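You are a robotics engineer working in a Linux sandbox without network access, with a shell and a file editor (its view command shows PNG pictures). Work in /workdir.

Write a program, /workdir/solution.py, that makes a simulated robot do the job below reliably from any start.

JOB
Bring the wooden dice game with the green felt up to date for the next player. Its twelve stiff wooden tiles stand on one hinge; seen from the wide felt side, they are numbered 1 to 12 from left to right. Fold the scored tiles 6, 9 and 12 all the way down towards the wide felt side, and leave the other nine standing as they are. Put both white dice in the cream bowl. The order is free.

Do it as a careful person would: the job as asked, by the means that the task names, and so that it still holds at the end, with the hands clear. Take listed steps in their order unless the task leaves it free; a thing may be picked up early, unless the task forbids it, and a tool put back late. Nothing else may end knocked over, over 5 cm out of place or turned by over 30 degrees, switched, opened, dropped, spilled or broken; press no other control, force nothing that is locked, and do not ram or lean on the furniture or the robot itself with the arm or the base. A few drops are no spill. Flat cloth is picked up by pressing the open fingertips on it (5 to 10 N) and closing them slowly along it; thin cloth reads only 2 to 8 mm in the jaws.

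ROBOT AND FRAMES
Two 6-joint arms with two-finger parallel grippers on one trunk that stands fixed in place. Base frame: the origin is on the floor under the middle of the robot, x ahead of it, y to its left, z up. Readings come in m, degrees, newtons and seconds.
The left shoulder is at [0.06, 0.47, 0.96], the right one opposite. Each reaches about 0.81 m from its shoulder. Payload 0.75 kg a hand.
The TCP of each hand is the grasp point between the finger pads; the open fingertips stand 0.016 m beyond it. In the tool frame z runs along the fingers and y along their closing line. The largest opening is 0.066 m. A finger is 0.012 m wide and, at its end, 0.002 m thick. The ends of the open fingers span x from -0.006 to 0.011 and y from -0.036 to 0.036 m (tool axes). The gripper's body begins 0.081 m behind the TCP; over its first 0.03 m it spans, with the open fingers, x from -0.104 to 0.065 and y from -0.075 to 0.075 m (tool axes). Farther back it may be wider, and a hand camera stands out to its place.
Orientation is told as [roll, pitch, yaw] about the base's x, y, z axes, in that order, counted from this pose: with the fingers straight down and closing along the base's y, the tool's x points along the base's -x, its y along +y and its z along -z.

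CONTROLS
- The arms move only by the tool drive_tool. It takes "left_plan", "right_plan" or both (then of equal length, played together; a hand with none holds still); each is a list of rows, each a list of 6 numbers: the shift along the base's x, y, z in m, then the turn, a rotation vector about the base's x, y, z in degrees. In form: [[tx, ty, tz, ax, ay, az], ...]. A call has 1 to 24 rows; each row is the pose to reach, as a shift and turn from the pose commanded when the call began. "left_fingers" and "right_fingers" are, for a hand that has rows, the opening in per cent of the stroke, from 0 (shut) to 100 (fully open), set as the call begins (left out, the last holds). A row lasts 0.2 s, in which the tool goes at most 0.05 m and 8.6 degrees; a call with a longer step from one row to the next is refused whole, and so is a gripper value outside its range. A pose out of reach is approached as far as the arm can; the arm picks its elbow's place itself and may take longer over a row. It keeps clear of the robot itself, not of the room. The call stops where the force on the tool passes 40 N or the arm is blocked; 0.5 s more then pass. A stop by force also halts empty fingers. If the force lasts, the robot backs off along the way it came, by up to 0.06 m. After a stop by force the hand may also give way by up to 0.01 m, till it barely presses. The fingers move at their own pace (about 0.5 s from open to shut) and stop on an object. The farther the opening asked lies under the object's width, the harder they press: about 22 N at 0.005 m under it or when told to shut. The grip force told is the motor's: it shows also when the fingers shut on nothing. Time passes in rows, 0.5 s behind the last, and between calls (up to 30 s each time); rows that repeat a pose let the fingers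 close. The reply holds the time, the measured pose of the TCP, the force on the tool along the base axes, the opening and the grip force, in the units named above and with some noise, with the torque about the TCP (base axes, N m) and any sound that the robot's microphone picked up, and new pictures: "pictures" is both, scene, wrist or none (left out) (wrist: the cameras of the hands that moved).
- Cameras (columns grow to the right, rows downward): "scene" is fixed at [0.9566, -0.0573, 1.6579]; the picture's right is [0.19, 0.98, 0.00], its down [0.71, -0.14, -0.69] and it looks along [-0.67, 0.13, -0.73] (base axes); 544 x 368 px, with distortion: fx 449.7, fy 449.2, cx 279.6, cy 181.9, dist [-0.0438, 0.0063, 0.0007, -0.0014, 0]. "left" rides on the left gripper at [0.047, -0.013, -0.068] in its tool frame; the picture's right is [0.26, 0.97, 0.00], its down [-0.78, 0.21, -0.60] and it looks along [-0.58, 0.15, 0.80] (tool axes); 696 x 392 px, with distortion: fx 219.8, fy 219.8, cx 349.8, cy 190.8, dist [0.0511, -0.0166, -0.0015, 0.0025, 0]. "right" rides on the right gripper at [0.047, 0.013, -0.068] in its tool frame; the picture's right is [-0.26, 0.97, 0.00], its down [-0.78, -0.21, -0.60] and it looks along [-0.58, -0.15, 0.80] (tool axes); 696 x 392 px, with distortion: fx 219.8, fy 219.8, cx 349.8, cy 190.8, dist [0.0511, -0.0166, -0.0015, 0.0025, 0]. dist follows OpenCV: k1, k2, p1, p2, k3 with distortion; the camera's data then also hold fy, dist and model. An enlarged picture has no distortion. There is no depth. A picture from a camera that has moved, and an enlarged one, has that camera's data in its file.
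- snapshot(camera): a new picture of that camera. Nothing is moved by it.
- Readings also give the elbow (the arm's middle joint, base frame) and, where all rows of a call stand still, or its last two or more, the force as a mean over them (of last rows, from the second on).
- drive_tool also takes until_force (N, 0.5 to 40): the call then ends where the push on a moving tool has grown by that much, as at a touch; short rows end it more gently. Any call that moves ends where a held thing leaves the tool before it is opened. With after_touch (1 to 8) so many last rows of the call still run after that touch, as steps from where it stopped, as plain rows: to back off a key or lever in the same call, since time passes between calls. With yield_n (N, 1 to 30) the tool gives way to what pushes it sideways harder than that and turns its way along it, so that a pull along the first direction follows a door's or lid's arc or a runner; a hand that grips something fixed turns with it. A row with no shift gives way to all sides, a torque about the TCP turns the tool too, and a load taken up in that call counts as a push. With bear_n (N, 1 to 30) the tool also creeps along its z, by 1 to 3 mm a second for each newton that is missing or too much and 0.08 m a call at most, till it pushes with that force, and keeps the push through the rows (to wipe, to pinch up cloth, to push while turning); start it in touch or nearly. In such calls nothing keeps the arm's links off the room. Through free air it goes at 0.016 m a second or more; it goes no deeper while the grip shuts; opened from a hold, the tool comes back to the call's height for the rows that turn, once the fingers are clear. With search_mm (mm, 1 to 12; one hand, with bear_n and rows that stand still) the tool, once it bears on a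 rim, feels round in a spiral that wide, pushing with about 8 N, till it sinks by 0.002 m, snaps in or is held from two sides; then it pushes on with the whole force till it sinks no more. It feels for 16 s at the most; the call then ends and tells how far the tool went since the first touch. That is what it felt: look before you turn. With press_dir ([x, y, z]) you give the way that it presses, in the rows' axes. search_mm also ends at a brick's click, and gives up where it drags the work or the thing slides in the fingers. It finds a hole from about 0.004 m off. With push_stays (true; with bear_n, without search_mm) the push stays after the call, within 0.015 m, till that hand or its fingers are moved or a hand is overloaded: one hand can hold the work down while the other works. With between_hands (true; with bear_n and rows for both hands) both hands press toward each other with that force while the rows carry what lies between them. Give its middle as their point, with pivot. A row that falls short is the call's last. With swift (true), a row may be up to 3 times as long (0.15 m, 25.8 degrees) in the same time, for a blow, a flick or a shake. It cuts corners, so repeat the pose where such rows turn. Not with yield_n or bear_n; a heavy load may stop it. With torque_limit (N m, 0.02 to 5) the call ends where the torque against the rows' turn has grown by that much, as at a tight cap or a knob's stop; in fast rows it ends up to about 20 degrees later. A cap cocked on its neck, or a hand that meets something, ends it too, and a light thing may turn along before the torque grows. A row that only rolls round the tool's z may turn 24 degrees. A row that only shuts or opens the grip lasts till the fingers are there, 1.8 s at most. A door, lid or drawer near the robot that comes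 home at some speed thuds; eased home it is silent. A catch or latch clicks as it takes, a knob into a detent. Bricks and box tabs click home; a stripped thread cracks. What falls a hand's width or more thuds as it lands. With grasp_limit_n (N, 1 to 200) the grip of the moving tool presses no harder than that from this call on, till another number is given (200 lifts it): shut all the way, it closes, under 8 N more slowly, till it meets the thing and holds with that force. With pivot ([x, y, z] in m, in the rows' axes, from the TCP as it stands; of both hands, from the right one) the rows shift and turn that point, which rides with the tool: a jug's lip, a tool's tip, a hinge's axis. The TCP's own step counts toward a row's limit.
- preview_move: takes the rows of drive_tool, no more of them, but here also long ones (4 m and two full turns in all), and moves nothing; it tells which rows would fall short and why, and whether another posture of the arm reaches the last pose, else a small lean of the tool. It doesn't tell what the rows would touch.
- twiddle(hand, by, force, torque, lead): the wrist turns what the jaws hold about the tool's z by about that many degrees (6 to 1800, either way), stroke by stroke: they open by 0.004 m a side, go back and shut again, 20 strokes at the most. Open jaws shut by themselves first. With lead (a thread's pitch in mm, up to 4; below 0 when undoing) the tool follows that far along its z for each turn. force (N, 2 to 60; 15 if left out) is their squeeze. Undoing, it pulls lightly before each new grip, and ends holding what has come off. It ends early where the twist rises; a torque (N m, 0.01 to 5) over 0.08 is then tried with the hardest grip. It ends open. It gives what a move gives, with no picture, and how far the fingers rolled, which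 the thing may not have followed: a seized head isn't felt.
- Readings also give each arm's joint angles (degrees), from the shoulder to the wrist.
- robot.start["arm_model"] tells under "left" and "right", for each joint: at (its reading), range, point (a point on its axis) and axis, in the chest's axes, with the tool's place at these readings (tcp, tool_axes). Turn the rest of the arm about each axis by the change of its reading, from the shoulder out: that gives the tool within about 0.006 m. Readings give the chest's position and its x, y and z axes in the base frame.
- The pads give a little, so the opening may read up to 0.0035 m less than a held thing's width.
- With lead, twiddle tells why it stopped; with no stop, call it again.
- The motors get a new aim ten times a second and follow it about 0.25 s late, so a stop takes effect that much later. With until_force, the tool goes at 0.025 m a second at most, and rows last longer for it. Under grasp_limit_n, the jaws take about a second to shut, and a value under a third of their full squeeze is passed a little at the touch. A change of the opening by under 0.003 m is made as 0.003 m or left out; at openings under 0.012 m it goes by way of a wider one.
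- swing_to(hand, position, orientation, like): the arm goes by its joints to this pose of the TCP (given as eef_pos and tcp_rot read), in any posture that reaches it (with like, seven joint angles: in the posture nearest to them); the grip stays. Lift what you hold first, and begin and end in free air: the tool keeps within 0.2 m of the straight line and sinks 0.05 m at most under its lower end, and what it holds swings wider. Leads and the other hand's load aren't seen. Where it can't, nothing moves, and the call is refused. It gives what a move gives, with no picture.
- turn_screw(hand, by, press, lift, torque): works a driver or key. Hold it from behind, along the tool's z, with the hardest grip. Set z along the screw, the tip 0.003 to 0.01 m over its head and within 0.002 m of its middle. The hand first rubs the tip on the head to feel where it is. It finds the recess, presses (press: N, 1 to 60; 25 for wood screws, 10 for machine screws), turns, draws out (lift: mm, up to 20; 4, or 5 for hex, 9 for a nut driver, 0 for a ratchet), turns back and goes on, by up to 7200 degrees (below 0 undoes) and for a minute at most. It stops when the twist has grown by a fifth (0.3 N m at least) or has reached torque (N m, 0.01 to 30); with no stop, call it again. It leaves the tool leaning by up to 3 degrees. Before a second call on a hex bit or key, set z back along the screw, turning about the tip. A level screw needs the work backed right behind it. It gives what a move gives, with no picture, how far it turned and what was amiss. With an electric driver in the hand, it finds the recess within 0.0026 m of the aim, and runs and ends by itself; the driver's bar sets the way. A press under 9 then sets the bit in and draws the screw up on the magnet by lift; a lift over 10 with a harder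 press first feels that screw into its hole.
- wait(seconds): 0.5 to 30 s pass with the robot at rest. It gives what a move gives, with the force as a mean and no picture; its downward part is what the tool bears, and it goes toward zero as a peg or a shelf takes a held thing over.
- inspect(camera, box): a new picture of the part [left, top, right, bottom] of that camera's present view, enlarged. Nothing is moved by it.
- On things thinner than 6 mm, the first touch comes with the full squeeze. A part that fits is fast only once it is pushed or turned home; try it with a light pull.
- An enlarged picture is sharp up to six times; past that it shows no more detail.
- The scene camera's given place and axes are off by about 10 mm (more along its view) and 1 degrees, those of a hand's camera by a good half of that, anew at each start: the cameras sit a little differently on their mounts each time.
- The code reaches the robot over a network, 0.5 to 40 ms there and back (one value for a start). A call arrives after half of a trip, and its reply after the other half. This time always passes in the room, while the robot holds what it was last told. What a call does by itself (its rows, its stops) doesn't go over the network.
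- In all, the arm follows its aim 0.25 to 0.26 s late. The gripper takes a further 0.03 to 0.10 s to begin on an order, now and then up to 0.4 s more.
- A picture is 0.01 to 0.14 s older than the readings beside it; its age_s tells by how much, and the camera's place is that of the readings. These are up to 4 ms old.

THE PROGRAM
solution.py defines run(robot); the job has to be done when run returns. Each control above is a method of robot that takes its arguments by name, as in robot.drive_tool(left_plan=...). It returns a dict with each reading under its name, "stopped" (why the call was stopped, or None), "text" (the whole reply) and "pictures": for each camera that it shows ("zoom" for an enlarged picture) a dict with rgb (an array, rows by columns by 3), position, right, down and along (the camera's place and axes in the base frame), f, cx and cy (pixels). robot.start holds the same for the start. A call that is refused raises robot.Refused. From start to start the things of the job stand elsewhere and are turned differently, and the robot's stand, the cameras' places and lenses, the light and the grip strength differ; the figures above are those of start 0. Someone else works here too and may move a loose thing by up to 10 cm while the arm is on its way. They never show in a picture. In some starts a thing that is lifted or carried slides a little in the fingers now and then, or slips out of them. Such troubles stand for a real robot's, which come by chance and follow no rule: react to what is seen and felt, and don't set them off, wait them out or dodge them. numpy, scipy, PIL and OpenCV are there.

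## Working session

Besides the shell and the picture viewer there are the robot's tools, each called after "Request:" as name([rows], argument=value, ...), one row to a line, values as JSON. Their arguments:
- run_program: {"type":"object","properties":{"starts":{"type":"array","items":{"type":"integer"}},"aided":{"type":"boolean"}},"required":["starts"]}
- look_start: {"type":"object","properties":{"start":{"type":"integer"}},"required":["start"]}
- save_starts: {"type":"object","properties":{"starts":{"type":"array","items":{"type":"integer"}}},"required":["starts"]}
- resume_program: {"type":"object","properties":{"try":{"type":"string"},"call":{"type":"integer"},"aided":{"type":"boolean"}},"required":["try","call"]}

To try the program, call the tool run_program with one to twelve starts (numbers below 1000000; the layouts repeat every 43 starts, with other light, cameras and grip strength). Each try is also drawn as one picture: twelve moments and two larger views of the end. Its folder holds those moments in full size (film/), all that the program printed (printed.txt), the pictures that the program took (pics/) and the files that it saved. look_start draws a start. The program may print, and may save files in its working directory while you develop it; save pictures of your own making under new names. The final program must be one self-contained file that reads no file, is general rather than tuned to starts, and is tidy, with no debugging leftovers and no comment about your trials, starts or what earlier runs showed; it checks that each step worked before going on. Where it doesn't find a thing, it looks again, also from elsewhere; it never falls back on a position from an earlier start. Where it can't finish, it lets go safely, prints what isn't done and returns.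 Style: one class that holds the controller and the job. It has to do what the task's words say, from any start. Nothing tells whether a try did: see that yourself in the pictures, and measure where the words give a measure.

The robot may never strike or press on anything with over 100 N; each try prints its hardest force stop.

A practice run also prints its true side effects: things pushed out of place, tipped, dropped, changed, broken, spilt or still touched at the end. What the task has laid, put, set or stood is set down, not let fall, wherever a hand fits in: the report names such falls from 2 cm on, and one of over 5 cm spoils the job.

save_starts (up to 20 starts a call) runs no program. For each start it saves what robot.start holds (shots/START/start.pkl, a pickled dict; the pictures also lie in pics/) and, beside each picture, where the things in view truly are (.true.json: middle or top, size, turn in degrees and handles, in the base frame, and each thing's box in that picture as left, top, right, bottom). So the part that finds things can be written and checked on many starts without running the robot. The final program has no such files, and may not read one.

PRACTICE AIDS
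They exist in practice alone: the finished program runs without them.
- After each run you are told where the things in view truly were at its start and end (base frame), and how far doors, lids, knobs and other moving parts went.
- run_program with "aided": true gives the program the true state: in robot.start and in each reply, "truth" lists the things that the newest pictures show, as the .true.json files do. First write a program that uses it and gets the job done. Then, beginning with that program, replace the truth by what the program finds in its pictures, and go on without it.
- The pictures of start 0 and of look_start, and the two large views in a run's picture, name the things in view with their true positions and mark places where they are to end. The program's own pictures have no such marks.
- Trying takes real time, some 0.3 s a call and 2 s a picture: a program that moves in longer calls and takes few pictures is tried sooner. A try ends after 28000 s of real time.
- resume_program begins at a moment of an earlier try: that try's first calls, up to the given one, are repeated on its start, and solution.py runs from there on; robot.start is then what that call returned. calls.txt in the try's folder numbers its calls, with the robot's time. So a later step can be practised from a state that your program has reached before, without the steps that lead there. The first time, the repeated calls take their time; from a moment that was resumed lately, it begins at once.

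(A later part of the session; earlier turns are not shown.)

View /workdir/m_scene0.png

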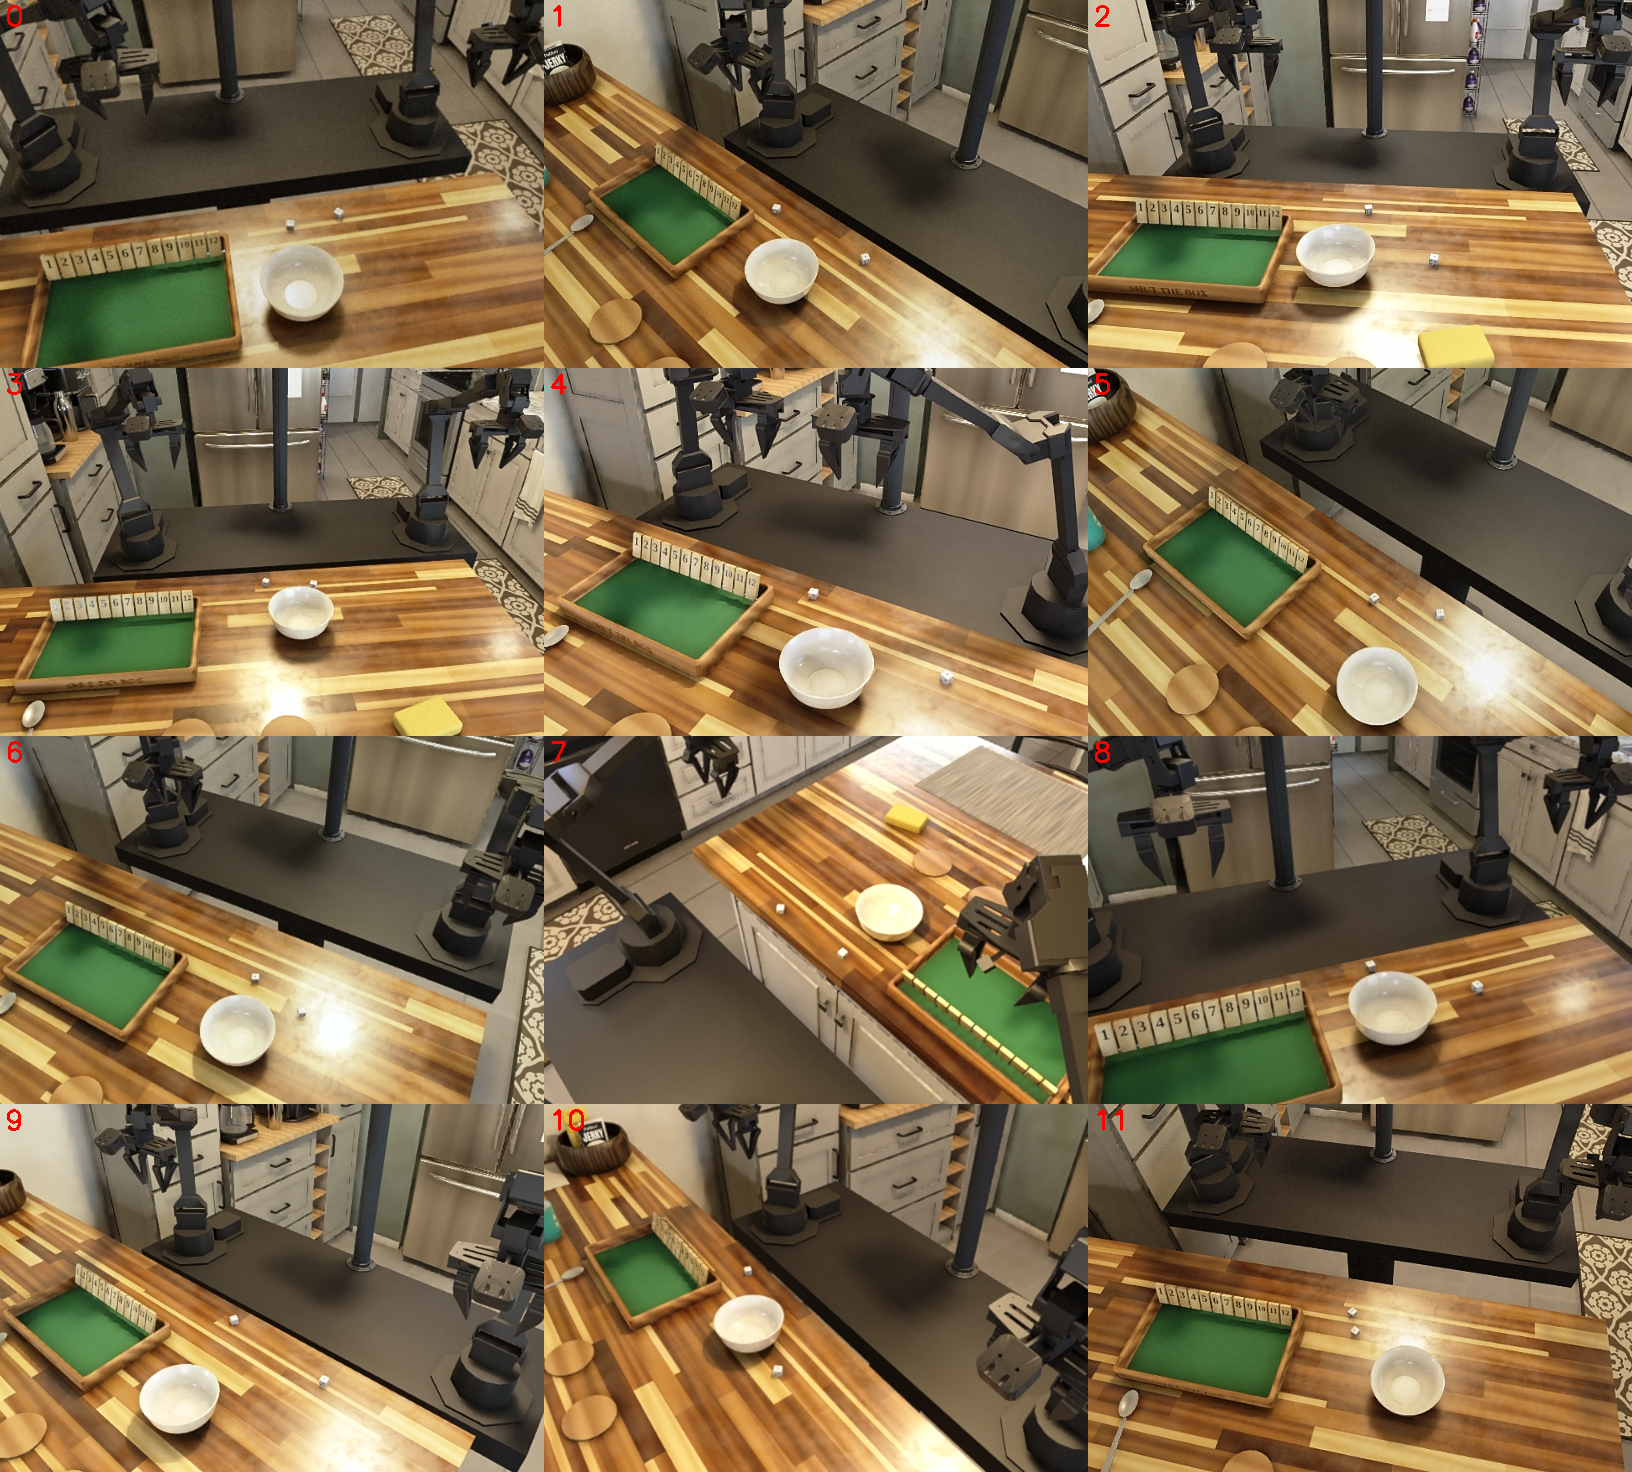

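View /workdir/m_scene1.png

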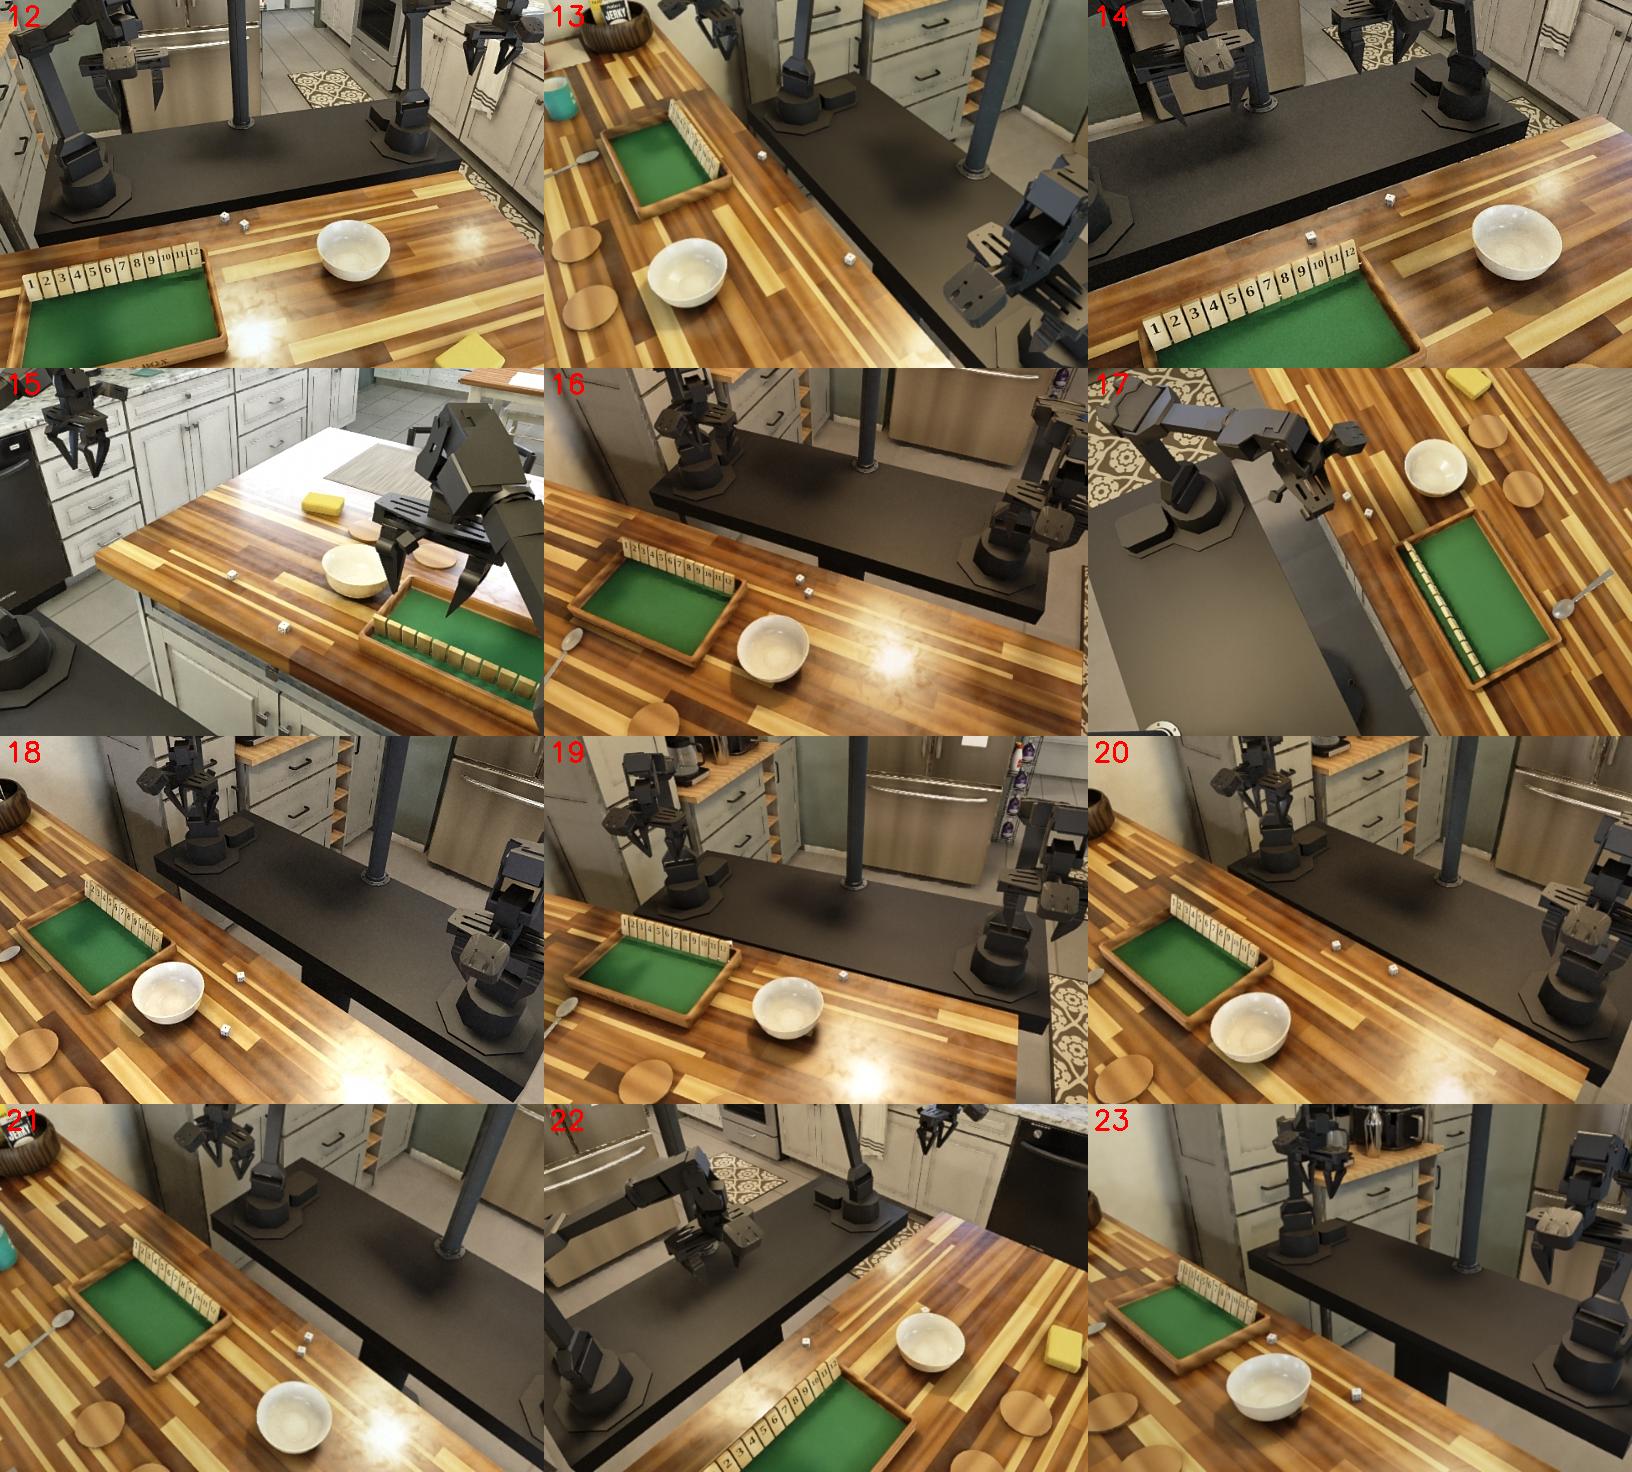

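View /workdir/m_scene2.png

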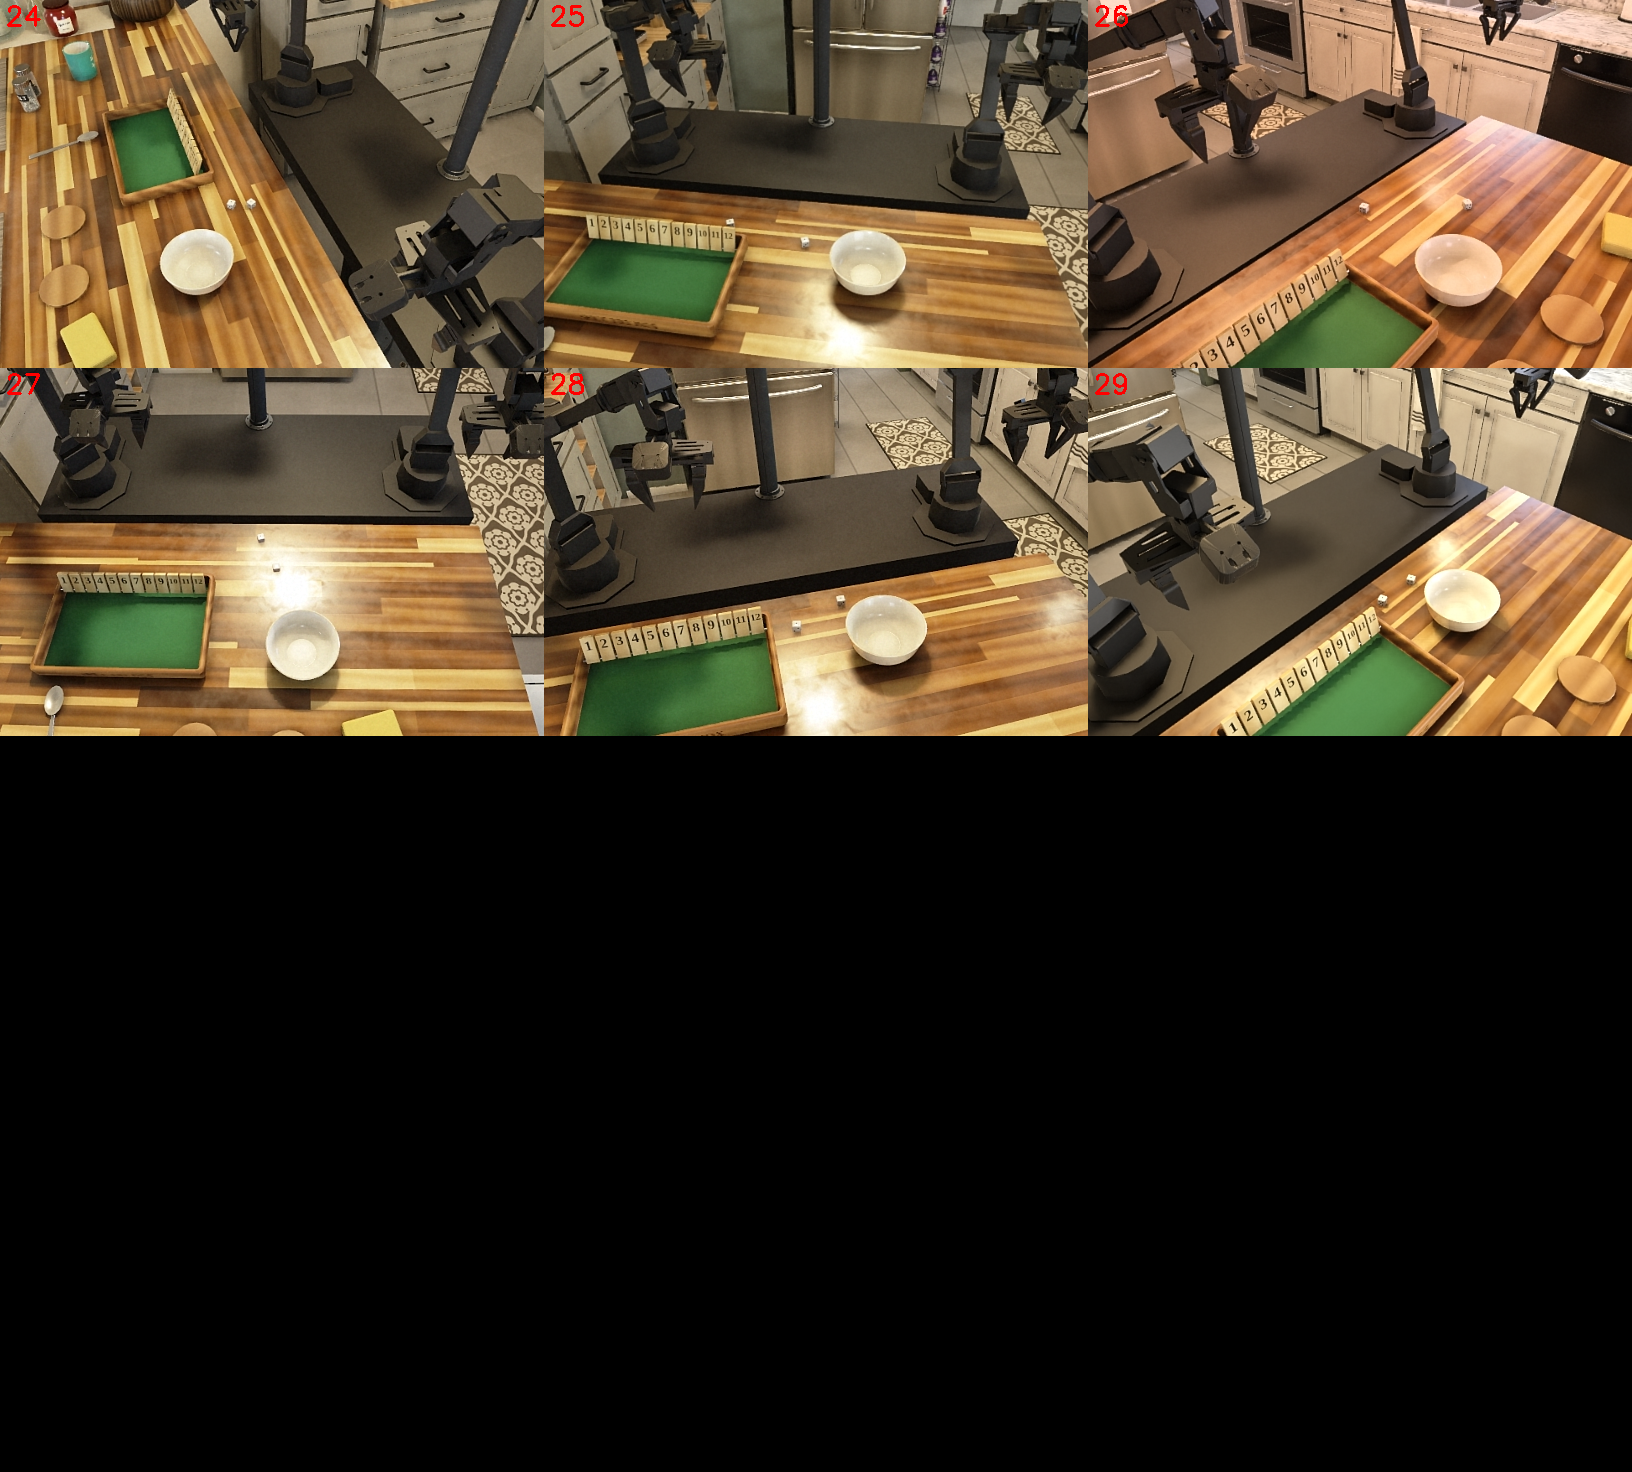

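```bash
cd /workdir
cat > solution.py <<'E'
import numpy as np, pickle
from scipy.spatial.transform import Rotation as Rot
D0=np.diag([-1.,1.,-1.])
def Rof(rpy): return Rot.from_euler('xyz',rpy,degrees=True).as_matrix()@D0
LOG=[]
class C:
    def __init__(s,robot):
        s.r=robot; s.last=robot.start
        s.cmd={h:(np.array(robot.start[h+'_eef_pos']),Rof(robot.start[h+'_tcp_rot'])) for h in('left','right')}
    def go(s,h,p,R,fingers=None,v=0.03,hold=2,**kw):
        p0,R0=s.cmd[h]; d=np.array(p)-p0; rv=Rot.from_matrix(R@R0.T).as_rotvec(degrees=True)
        n=int(max(1,np.ceil(np.linalg.norm(d)/v),np.ceil(np.linalg.norm(rv)/7)))
        rows=[list(np.r_[d,rv]*(i+1)/n) for i in range(n)]; rows+= [rows[-1]]*hold
        a={h+'_plan':rows}
        if fingers is not None: a[h+'_fingers']=fingers
        s.last=s.r.drive_tool(**a,**kw); s.cmd[h]=(np.array(p),R)
        q=s.last
        print(h,'cmd',np.round(p,4),'err',np.round((np.array(q[h+'_eef_pos'])-p)*1000,1),'rot',np.round(Rot.from_matrix(Rof(q[h+'_tcp_rot'])@R.T).as_rotvec(degrees=True),2),'F',q[h+'_contact_force'],q['stopped'])
        return q
    def snap(s,cam,tag):
        q=s.r.snapshot(camera=cam); LOG.append((tag,dict(s.last),q)); return q
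    def zoom(s,cam,box,tag):
        q=s.r.inspect(camera=cam,box=box); LOG.append((tag,dict(s.last),q)); return q
def run(robot):
    c=C(robot)
    T={t['name']:t for t in robot.start['truth']} if isinstance(robot.start['truth'],list) else robot.start['truth']
    print(type(robot.start['truth']))
    t9=np.array(T['number nine tile']['centre'])
    q=c.zoom('scene',[150,210,250,280],'tiles'); print(q['text']); print({k:(v.shape if k=='rgb' else v) for k,v in q['pictures']['zoom'].items()}); print(q.keys())
    c.zoom('scene',[50,10,190,130],'hand')
    c.zoom('right',[200,60,500,260],'fingers')
    q=c.go('right',t9+[0.0,0,0.16],Rof([0,0,0])); print(q['text'])
    q=c.snap('right','a'); print(q['text'])
    c.go('right',t9+[0.0,0,0.08],Rof([0,0,0]),fingers=0)
    c.snap('right','b')
    c.zoom('right',[250,40,450,200],'b2')
    c.snap('scene','b3')
    c.zoom('scene',[110,130,250,280],'b4')
    c.go('right',t9+[-0.02,0,0.06],Rof([0,-25,0]))
    c.snap('right','c')
    c.go('right',t9+[0.05,0,0.10],Rof([0,0,90]))
    c.snap('right','d')
    c.zoom('scene',[90,130,250,300],'d2')
    c.go('right',t9+[0.0,0,0.16],Rof([0,0,0]),fingers=100)
    c.go('left',[0.39,0.165,1.05],Rof([0,0,0]))
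    c.snap('left','e')
    c.go('left',[0.38,0.165,0.98],Rof([0,0,0]))
    c.snap('left','f')
    c.zoom('left',[270,40,430,160],'f2')
    c.go('left',[0.47,0.10,1.08],Rof([0,-20,-40]))
    c.snap('left','g')
    pickle.dump(LOG,open('log.pkl','wb'))
E
```

```text
(no output)
```

Request:
run_program(starts=[0], aided=true)

```text
start 0: the program ran to its end; ended at 21 s after 23 calls; force stops 0; side effects: none; picture: runs/003_start0/film.png
truly, at the start (base frame, m): number twelve tile middle [0.439, -0.09, 0.967], turned to -0.0 degrees (shut 0.0, open 120.0); number nine tile middle [0.439, -0.168, 0.967], turned to -0.0 degrees (shut 0.0, open 120.0); number six tile middle [0.439, -0.246, 0.967], turned to -0.0 degrees (shut 0.0, open 120.0); dice middle [0.392, 0.062, 0.928], turned -105.0 degrees; bowl middle [0.547, 0.049, 0.951], turned -76.0 degrees; dice middle [0.38, 0.165, 0.928], turned -136.0 degrees; number seven tile middle [0.439, -0.22, 0.967], turned to -0.0 degrees (shut 0.0, open 120.0); number eight tile middle [0.439, -0.194, 0.967], turned to -0.0 degrees (shut 0.0, open 120.0); number five tile middle [0.439, -0.272, 0.967], turned to -0.0 degrees (shut 0.0, open 120.0); number ten tile middle [0.439, -0.142, 0.967], turned to -0.0 degrees (shut 0.0, open 120.0); number four tile middle [0.439, -0.298, 0.967], turned to -0.0 degrees (shut 0.0, open 120.0); number eleven tile middle [0.439, -0.116, 0.967], turned to -0.0 degrees (shut 0.0, open 120.0); number three tile middle [0.439, -0.324, 0.967], turned to -0.0 degrees (shut 0.0, open 120.0); number two tile middle [0.439, -0.35, 0.967], turned to -0.0 degrees (shut 0.0, open 120.0); number one tile middle [0.439, -0.376, 0.967], turned to -0.0 degrees (shut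 0.0, open 120.0); dice game middle [0.516, -0.233, 0.937], turned 90.0 degrees
truly, at the end (base frame, m): number twelve tile middle [0.439, -0.09, 0.967], turned to -0.0 degrees (shut 0.0, open 120.0); number nine tile middle [0.439, -0.168, 0.967], turned to -0.0 degrees (shut 0.0, open 120.0); number six tile middle [0.439, -0.246, 0.967], turned to -0.0 degrees (shut 0.0, open 120.0); dice middle [0.392, 0.062, 0.928], turned -105.0 degrees; bowl middle [0.547, 0.049, 0.951], turned -76.0 degrees; dice middle [0.38, 0.165, 0.928], turned -136.0 degrees; number ten tile middle [0.439, -0.142, 0.967], turned to -0.0 degrees (shut 0.0, open 120.0); number eight tile middle [0.439, -0.194, 0.967], turned to -0.0 degrees (shut 0.0, open 120.0); number eleven tile middle [0.439, -0.116, 0.967], turned to -0.0 degrees (shut 0.0, open 120.0); number seven tile middle [0.439, -0.22, 0.967], turned to -0.0 degrees (shut 0.0, open 120.0); number five tile middle [0.439, -0.272, 0.967], turned to -0.0 degrees (shut 0.0, open 120.0); number four tile middle [0.439, -0.298, 0.967], turned to -0.0 degrees (shut 0.0, open 120.0); dice game middle [0.516, -0.233, 0.937], turned 90.0 degrees; number three tile middle [0.439, -0.324, 0.967], turned to -0.0 degrees (shut 0.0, open 120.0); number two tile middle [0.439, -0.35, 0.967], turned to -0.0 degrees (shut 0.0, open 120.0); number one tile middle [0.439, -0.376, 0.967], turned to -0.0 degrees (shut 0.0, open 120.0)
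truly, parts that move: number twelve tile turns from 0 (shut) to 120 (open) degrees: -0 at the start, -0 to -0 on the way, -0 at the end; number nine tile turns from 0 (shut) to 120 (open) degrees: -0 at the start, -0 to -0 on the way, -0 at the end; number six tile turns from 0 (shut) to 120 (open) degrees: -0 at the start, -0 to -0 on the way, -0 at the end; number seven tile turns from 0 (shut) to 120 (open) degrees: -0 at the start, -0 to -0 on the way, -0 at the end; number eight tile turns from 0 (shut) to 120 (open) degrees: -0 at the start, -0 to -0 on the way, -0 at the end; number five tile turns from 0 (shut) to 120 (open) degrees: -0 at the start, -0 to -0 on the way, -0 at the end; number ten tile turns from 0 (shut) to 120 (open) degrees: -0 at the start, -0 to -0 on the way, -0 at the end; number four tile turns from 0 (shut) to 120 (open) degrees: -0 at the start, -0 to -0 on the way, -0 at the end
<class 'list'>
5.27 times; it has an f, cx and cy of its own
{'position': array([ 0.9566, -0.0573,  1.6579]), 'right': array([0.1886, 0.9821, 0.    ]), 'down': array([ 0.7142, -0.1372, -0.6864]), 'along': array([-0.674 ,  0.1295, -0.7273]), 'f': 2368.4, 'cx': 692.3, 'cy': -148.3, 'age_s': 0.031, 'rgb': (371, 544, 3)}
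dict_keys(['stopped', 'text', '5.27 times; it has an f, cx and cy of its own', 'truth', 'pictures'])
right cmd [ 0.439 -0.168  1.127] err [-1.9 -1.3  0.2] rot [0.2 0.  0. ] F [-5.8, -4.4, -0.7] None
t: 2.3
left_eef_pos: [0.3001, 0.4705, 1.1641]
left_tcp_rot: [-0.1, 0.4, 0.0]
left_contact_force: [-0.8, -1.0, -0.5]
left_mean force: [-0.64, -0.99, -1.43]
left_torque: [0.04, -0.19, 0.05]
left_opening: 0.066
left_grip_force: 0.0
left_joint angles: [-0.1, -18.9, 0.0, 89.3, 0.1, 110.1, -0.2]
left_elbow: [0.0189, 0.4701, 1.2631]
right_eef_pos: [0.4371, -0.1693, 1.1272]
right_tcp_rot: [0.2, 0.0, 0.0]
right_contact_force: [-5.8, -4.4, -0.7]
right_mean force: [-9.21, -6.92, -5.35]
right_torque: [0.2, -0.15, 0.01]
right_opening: 0.066
right_grip_force: 0.1
right_joint angles: [38.5, 40.6, 0.0, 13.0, 0.2, 126.3, 38.6]
right_elbow: [0.248, -0.3201, 1.149]
right joints allow a turn about the tool's z of: [130.0, -210.0]
chest position: [0.0001, 0.0, 0.9601]
chest axes: [[1.0, 0.0, 0.0], [0.0, 1.0, 0.0], [0.0, 0.0, 1.0]]
taken
right cmd [ 0.439 -0.168  1.047] err [  0.9   1.1 -16.5] rot [-0.8   1.3   0.01] F [22.4, 18.5, 8.3] None
right cmd [ 0.419 -0.168  1.027] err [  1.1   0.3 -12.6] rot [-0.83  1.3   0.13] F [13.7, 14.3, 2.5] None
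right cmd [ 0.489 -0.168  1.067] err [-3.5 -1.8 -1.8] rot [ 0.51  1.1  -0.6 ] F [-10.9, -6.8, -3.0] None
right cmd [ 0.439 -0.168  1.127] err [  2.1   0.8 -18.9] rot [-1.2   1.6  -0.28] F [-2.4, -1.9, -9.2] None
left cmd [0.39  0.165 1.05 ] err [-1.9  2.8 -3.5] rot [ 0.5  0.4 -0. ] F [-12.2, 12.6, -6.7] None
left cmd [0.38  0.165 0.98 ] err [ 0.7  1.6 -4.7] rot [ 0.9  0.3 -0. ] F [7.1, -5.8, 5.5] None
left cmd [0.47 0.1  1.08] err [-1.8 -1.8 -3.7] rot [ 0.33  0.25 -0.07] F [-18.3, 15.8, -12.0] None
```

```bash
cd /workdir; ls runs/003_start0 runs/003_start0/pics | head -60; cat runs/003_start0/calls.txt | cut -c1-150 | head -8; cat > dev.py <<'E'
import pickle,numpy as np,cv2
def load(run,name='log.pkl'): return pickle.load(open(f'/workdir/runs/{run}/{name}','rb'))
def pic(q): return list(q['pictures'].values())[0]
def mont(ims,cols,path,labels=None,size=None):
    if size is None: size=(max(i.shape[1] for i in ims),max(i.shape[0] for i in ims))
    out=[]
    for k,im in enumerate(ims):
        s=min(size[0]/im.shape[1],size[1]/im.shape[0])
        if abs(s-1)>1e-3: im=cv2.resize(im,None,fx=s,fy=s,interpolation=cv2.INTER_AREA if s<1 else cv2.INTER_CUBIC)
        if im.ndim==2: im=np.dstack([im]*3)
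        c=np.zeros((size[1],size[0],3),np.uint8); c[:im.shape[0],:im.shape[1]]=im[:size[1],:size[0],::-1]
        if labels: cv2.putText(c,str(labels[k]),(4,16),0,0.55,(0,0,255),2)
        out.append(c)
    while len(out)%cols: out.append(out[0]*0)
    cv2.imwrite(path,np.vstack([np.hstack(out[i:i+cols]) for i in range(0,len(out),cols)]))
E
python3 - <<'E'
from dev import *
L=load('003_start0')
for t,l,q in L: print(t,pic(q)['rgb'].shape,pic(q)['f'])
D={t:pic(q)['rgb'] for t,l,q in L}
k=['tiles','hand','b4','d2']; mont([D[x] for x in k],2,'v1.png',k)
k=['fingers','a','b','b2','c','d','f2','g']; mont([D[x] for x in k],2,'v2.png',k,size=(696,400))
E
```

```text
runs/003_start0:
calls.txt
film
film.png
log.pkl
pics
printed.txt
solution.py

runs/003_start0/pics:
000_left.json
000_left.png
000_right.json
000_right.png
000_scene.json
000_scene.png
001_zoom.json
001_zoom.png
002_zoom.json
002_zoom.png
003_zoom.json
003_zoom.png
005_right.json
005_right.png
007_right.json
007_right.png
008_zoom.json
008_zoom.png
009_scene.json
009_scene.png
010_zoom.json
010_zoom.png
012_right.json
012_right.png
015_right.json
015_right.png
016_zoom.json
016_zoom.png
020_left.json
020_left.png
022_left.json
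022_left.png
023_zoom.json
023_zoom.png
025_left.json
025_left.png
1 0.1 s inspect
2 0.1 s inspect
3 0.1 s inspect
4 2.3 s drive_tool
5 2.4 s snapshot
6 4.0 s drive_tool
7 4.0 s snapshot
8 4.1 s inspect
tiles (371, 544, 3) 2368.4
hand (371, 544, 3) 1356.8
fingers (390, 696, 3) 433.6
a (392, 696, 3) 219.8
b (392, 696, 3) 219.8
b2 (390, 696, 3) 546.4
b3 (368, 544, 3) 449.7
b4 (371, 544, 3) 1105.0
c (392, 696, 3) 219.8
d (392, 696, 3) 219.8
d2 (371, 544, 3) 972.7
e (392, 696, 3) 219.8
f (392, 696, 3) 219.8
f2 (390, 696, 3) 731.5
g (392, 696, 3) 219.8
```

View /workdir/v1.png

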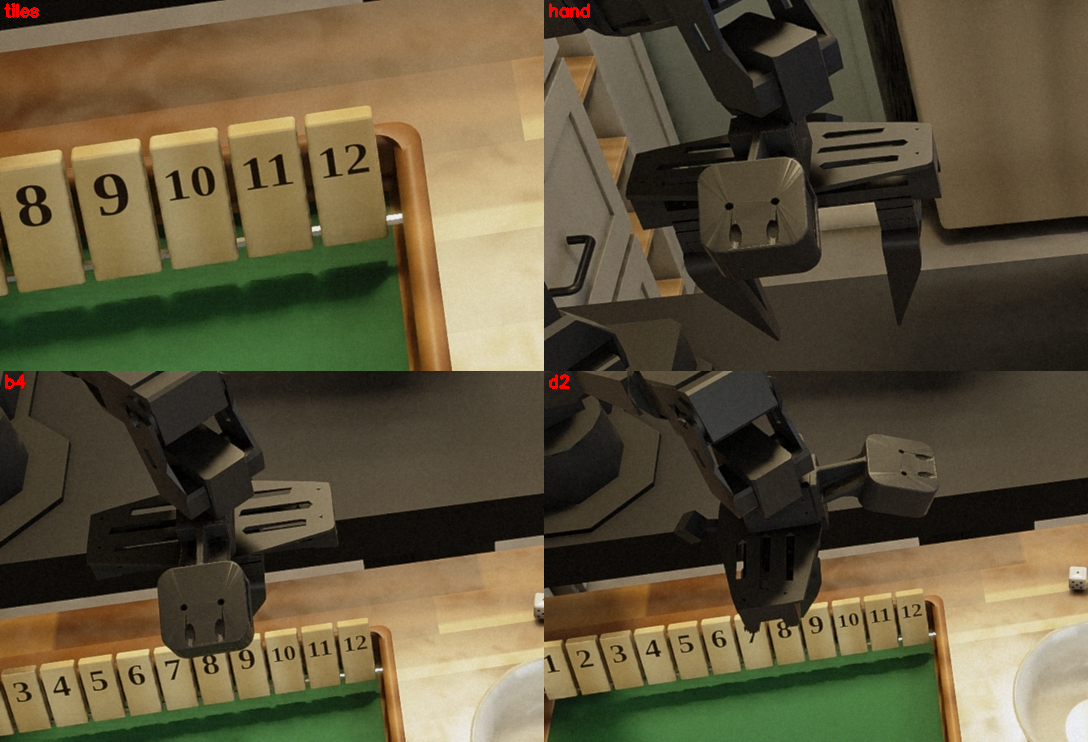

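View /workdir/v2.png

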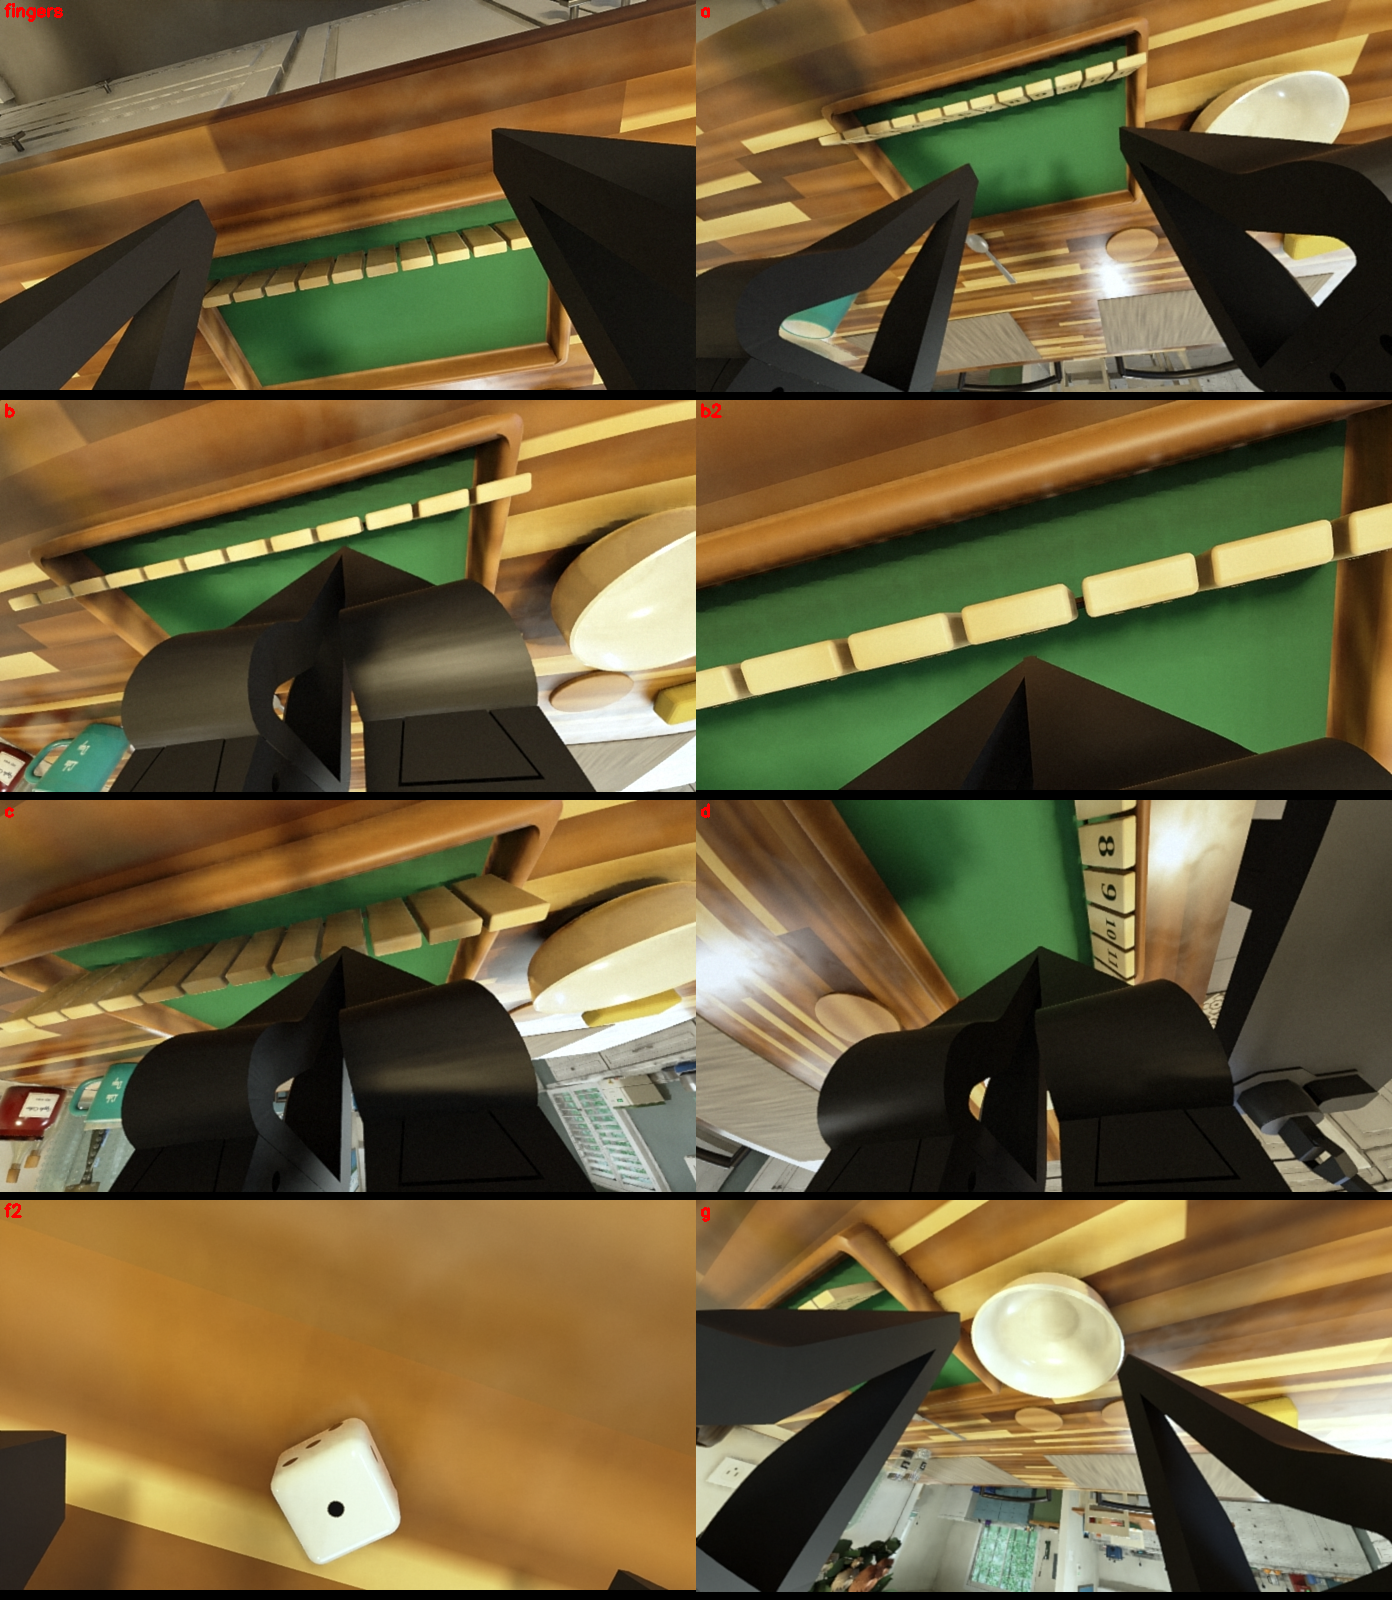

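```bash
cd /workdir; cat > kin.py <<'E'
import numpy as np
from scipy.spatial.transform import Rotation as Rot
D0=np.diag([-1.,1.,-1.])
def Rof(rpy): return Rot.from_euler('xyz',rpy,degrees=True).as_matrix()@D0
def rv(v): return Rot.from_rotvec(v).as_matrix()
IDX=[0,1,3,4,5,6]
class Kin:
    def __init__(s,start,h):
        m=start['arm_model'][h]; o=np.array(start['chest position'])
        s.q0=np.radians(m['at'])[IDX]; s.pt=np.array(m['point'])[IDX]+o; a=np.array(m['axis'])[IDX]; s.ax=a/np.linalg.norm(a,axis=1)[:,None]
        s.p0=np.array(m['tcp'])+o; s.R0=Rot.from_matrix(np.array(m['tool_axes']).T).as_matrix(); s.rng=np.radians(m['range'])[IDX]
    def fk(s,q,jac=False):
        R=np.eye(3); t=np.zeros(3); A=[];P=[]
        for j in range(6):
            A.append(R@s.ax[j]); P.append(R@s.pt[j]+t)
            Rj=rv(s.ax[j]*(q[j]-s.q0[j])); t=t+R@(s.pt[j]-Rj@s.pt[j]); R=R@Rj
        p=R@s.p0+t; Rt=R@s.R0
        if jac:
            A=np.array(A);P=np.array(P); return p,Rt,np.vstack([np.cross(A,p-P).T,A.T])
        return p,Rt
    def ik(s,p,R,q):
        q=np.array(q,float)
        for i in range(60):
            pp,RR,J=s.fk(q,True); e=np.r_[p-pp,Rot.from_matrix(R@RR.T).as_rotvec()]
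            if np.linalg.norm(e)<1e-6: break
            d=np.linalg.solve(J.T@J+1e-6*np.eye(6),J.T@e); q+=d*min(1,0.3/np.abs(d).max())
        return q,np.linalg.norm(e)
E
cat > solution.py <<'E'
import pickle
E
cat kin.py >> solution.py
cat >> solution.py <<'E'
LOG=[]
class C:
    def __init__(s,robot):
        s.r=robot; s.last=robot.start
        s.cmd={h:(np.array(robot.start[h+'_eef_pos']),Rof(robot.start[h+'_tcp_rot'])) for h in('left','right')}
    def go(s,h,p,R,fingers=None,v=0.03,hold=0,tag='',**kw):
        p0,R0=s.cmd[h]; d=np.array(p)-p0; w=Rot.from_matrix(R@R0.T).as_rotvec(degrees=True)
        n=int(max(1,np.ceil(np.linalg.norm(d)/v),np.ceil(np.linalg.norm(w)/7)))
        rows=[list(np.r_[d,w]*(i+1)/n) for i in range(n)]; rows+= [rows[-1]]*hold
        a={h+'_plan':rows}
        if fingers is not None: a[h+'_fingers']=fingers
        s.last=s.r.drive_tool(**a,**kw); s.cmd[h]=(np.array(p),R)
        if s.last['stopped']: print(s.last['stopped'])
        LOG.append((tag,h,s.cmd[h],{k:v for k,v in s.last.items() if k not in('truth',)}))
def run(robot):
    c=C(robot); rng=np.random.default_rng(0)
    for h,sg in(('right',-1),('left',1)):
        k=Kin(robot.start,h)
        c.go(h,[0.35,sg*0.25,1.1],Rof([0,-10,0]),tag='big')
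        for i in range(10):
            while True:
                p=np.array([rng.uniform(0.3,0.55),sg*rng.uniform(0.1,0.45),rng.uniform(1.06,1.13)]); R=Rof([0,rng.uniform(-30,0),-sg*rng.uniform(-10,60)])
                if np.linalg.norm(p-0.2*R[:,2]-[0.06,sg*0.47,0.96])<0.58: break
            c.go(h,p,R,tag='big')
            q=robot.wait(seconds=1.0); LOG.append(('wait',h,c.cmd[h],q))
            if i<3:
                ax=np.eye(3)[2-i]
                for st in [0.003]*6+[-0.003]*10: c.go(h,c.cmd[h][0]+st*ax,R,tag='small')
        c.go(h,[0.3,sg*0.45,1.16],Rof([0,0,0]),tag='big')
    pickle.dump((robot.start,LOG),open('log.pkl','wb'))
E
```

```text
(no output)
```

Request:
run_program(starts=[1])

```text
start 1: the program ran to its end; ended at 141 s after 140 calls; force stops 0; side effects: none; picture: runs/004_start1/film.png
truly, at the start (base frame, m): number twelve tile middle [0.423, -0.233, 0.967], turned to -0.0 degrees (shut 0.0, open 120.0); number nine tile middle [0.423, -0.311, 0.967], turned to -0.0 degrees (shut 0.0, open 120.0); number six tile middle [0.423, -0.389, 0.967], turned to -0.0 degrees (shut 0.0, open 120.0); dice middle [0.34, -0.194, 0.928], turned -157.0 degrees; bowl middle [0.473, -0.038, 0.951], turned -159.0 degrees; dice middle [0.32, 0.046, 0.928], turned -120.0 degrees; number ten tile middle [0.423, -0.285, 0.967], turned to -0.0 degrees (shut 0.0, open 120.0); number eight tile middle [0.423, -0.337, 0.967], turned to -0.0 degrees (shut 0.0, open 120.0); number eleven tile middle [0.423, -0.259, 0.967], turned to -0.0 degrees (shut 0.0, open 120.0); number seven tile middle [0.423, -0.363, 0.967], turned to -0.0 degrees (shut 0.0, open 120.0); number five tile middle [0.423, -0.415, 0.967], turned to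 -0.0 degrees (shut 0.0, open 120.0); number four tile middle [0.423, -0.441, 0.967], turned to -0.0 degrees (shut 0.0, open 120.0); number three tile middle [0.423, -0.467, 0.967], turned to -0.0 degrees (shut 0.0, open 120.0); number two tile middle [0.423, -0.493, 0.967], turned to -0.0 degrees (shut 0.0, open 120.0); number one tile middle [0.423, -0.519, 0.967], turned to -0.0 degrees (shut 0.0, open 120.0); dice game middle [0.5, -0.376, 0.937], turned 90.0 degrees
truly, at the end (base frame, m): number twelve tile middle [0.423, -0.233, 0.967], turned to -0.0 degrees (shut 0.0, open 120.0); number nine tile middle [0.423, -0.311, 0.967], turned to -0.0 degrees (shut 0.0, open 120.0); number six tile middle [0.423, -0.389, 0.967], turned to -0.0 degrees (shut 0.0, open 120.0); dice middle [0.34, -0.194, 0.928], turned -157.0 degrees; bowl middle [0.473, -0.038, 0.951], turned -159.0 degrees; dice middle [0.32, 0.046, 0.928], turned -120.0 degrees; number four tile middle [0.423, -0.441, 0.967], turned to -0.0 degrees (shut 0.0, open 120.0); number three tile middle [0.423, -0.467, 0.967], turned to -0.0 degrees (shut 0.0, open 120.0); number five tile middle [0.423, -0.415, 0.967], turned to -0.0 degrees (shut 0.0, open 120.0); number two tile middle [0.423, -0.493, 0.967], turned to -0.0 degrees (shut 0.0, open 120.0); number one tile middle [0.423, -0.519, 0.967], turned to -0.0 degrees (shut 0.0, open 120.0); number seven tile middle [0.423, -0.363, 0.967], turned to -0.0 degrees (shut 0.0, open 120.0); number eight tile middle [0.423, -0.337, 0.967], turned to -0.0 degrees (shut 0.0, open 120.0); number ten tile middle [0.423, -0.285, 0.967], turned to -0.0 degrees (shut 0.0, open 120.0); number eleven tile middle [0.423, -0.259, 0.967], turned to -0.0 degrees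 (shut 0.0, open 120.0); dice game middle [0.5, -0.376, 0.937], turned 90.0 degrees
truly, parts that move: number twelve tile turns from 0 (shut) to 120 (open) degrees: -0 at the start, -0 to -0 on the way, -0 at the end; number nine tile turns from 0 (shut) to 120 (open) degrees: -0 at the start, -0 to -0 on the way, -0 at the end; number six tile turns from 0 (shut) to 120 (open) degrees: -0 at the start, -0 to -0 on the way, -0 at the end; number ten tile turns from 0 (shut) to 120 (open) degrees: -0 at the start, -0 to -0 on the way, -0 at the end; number eight tile turns from 0 (shut) to 120 (open) degrees: -0 at the start, -0 to -0 on the way, -0 at the end; number eleven tile turns from 0 (shut) to 120 (open) degrees: -0 at the start, -0 to -0 on the way, -0 at the end; number seven tile turns from 0 (shut) to 120 (open) degrees: -0 at the start, -0 to -0 on the way, -0 at the end; number five tile turns from 0 (shut) to 120 (open) degrees: -0 at the start, -0 to -0 on the way, -0 at the end
```

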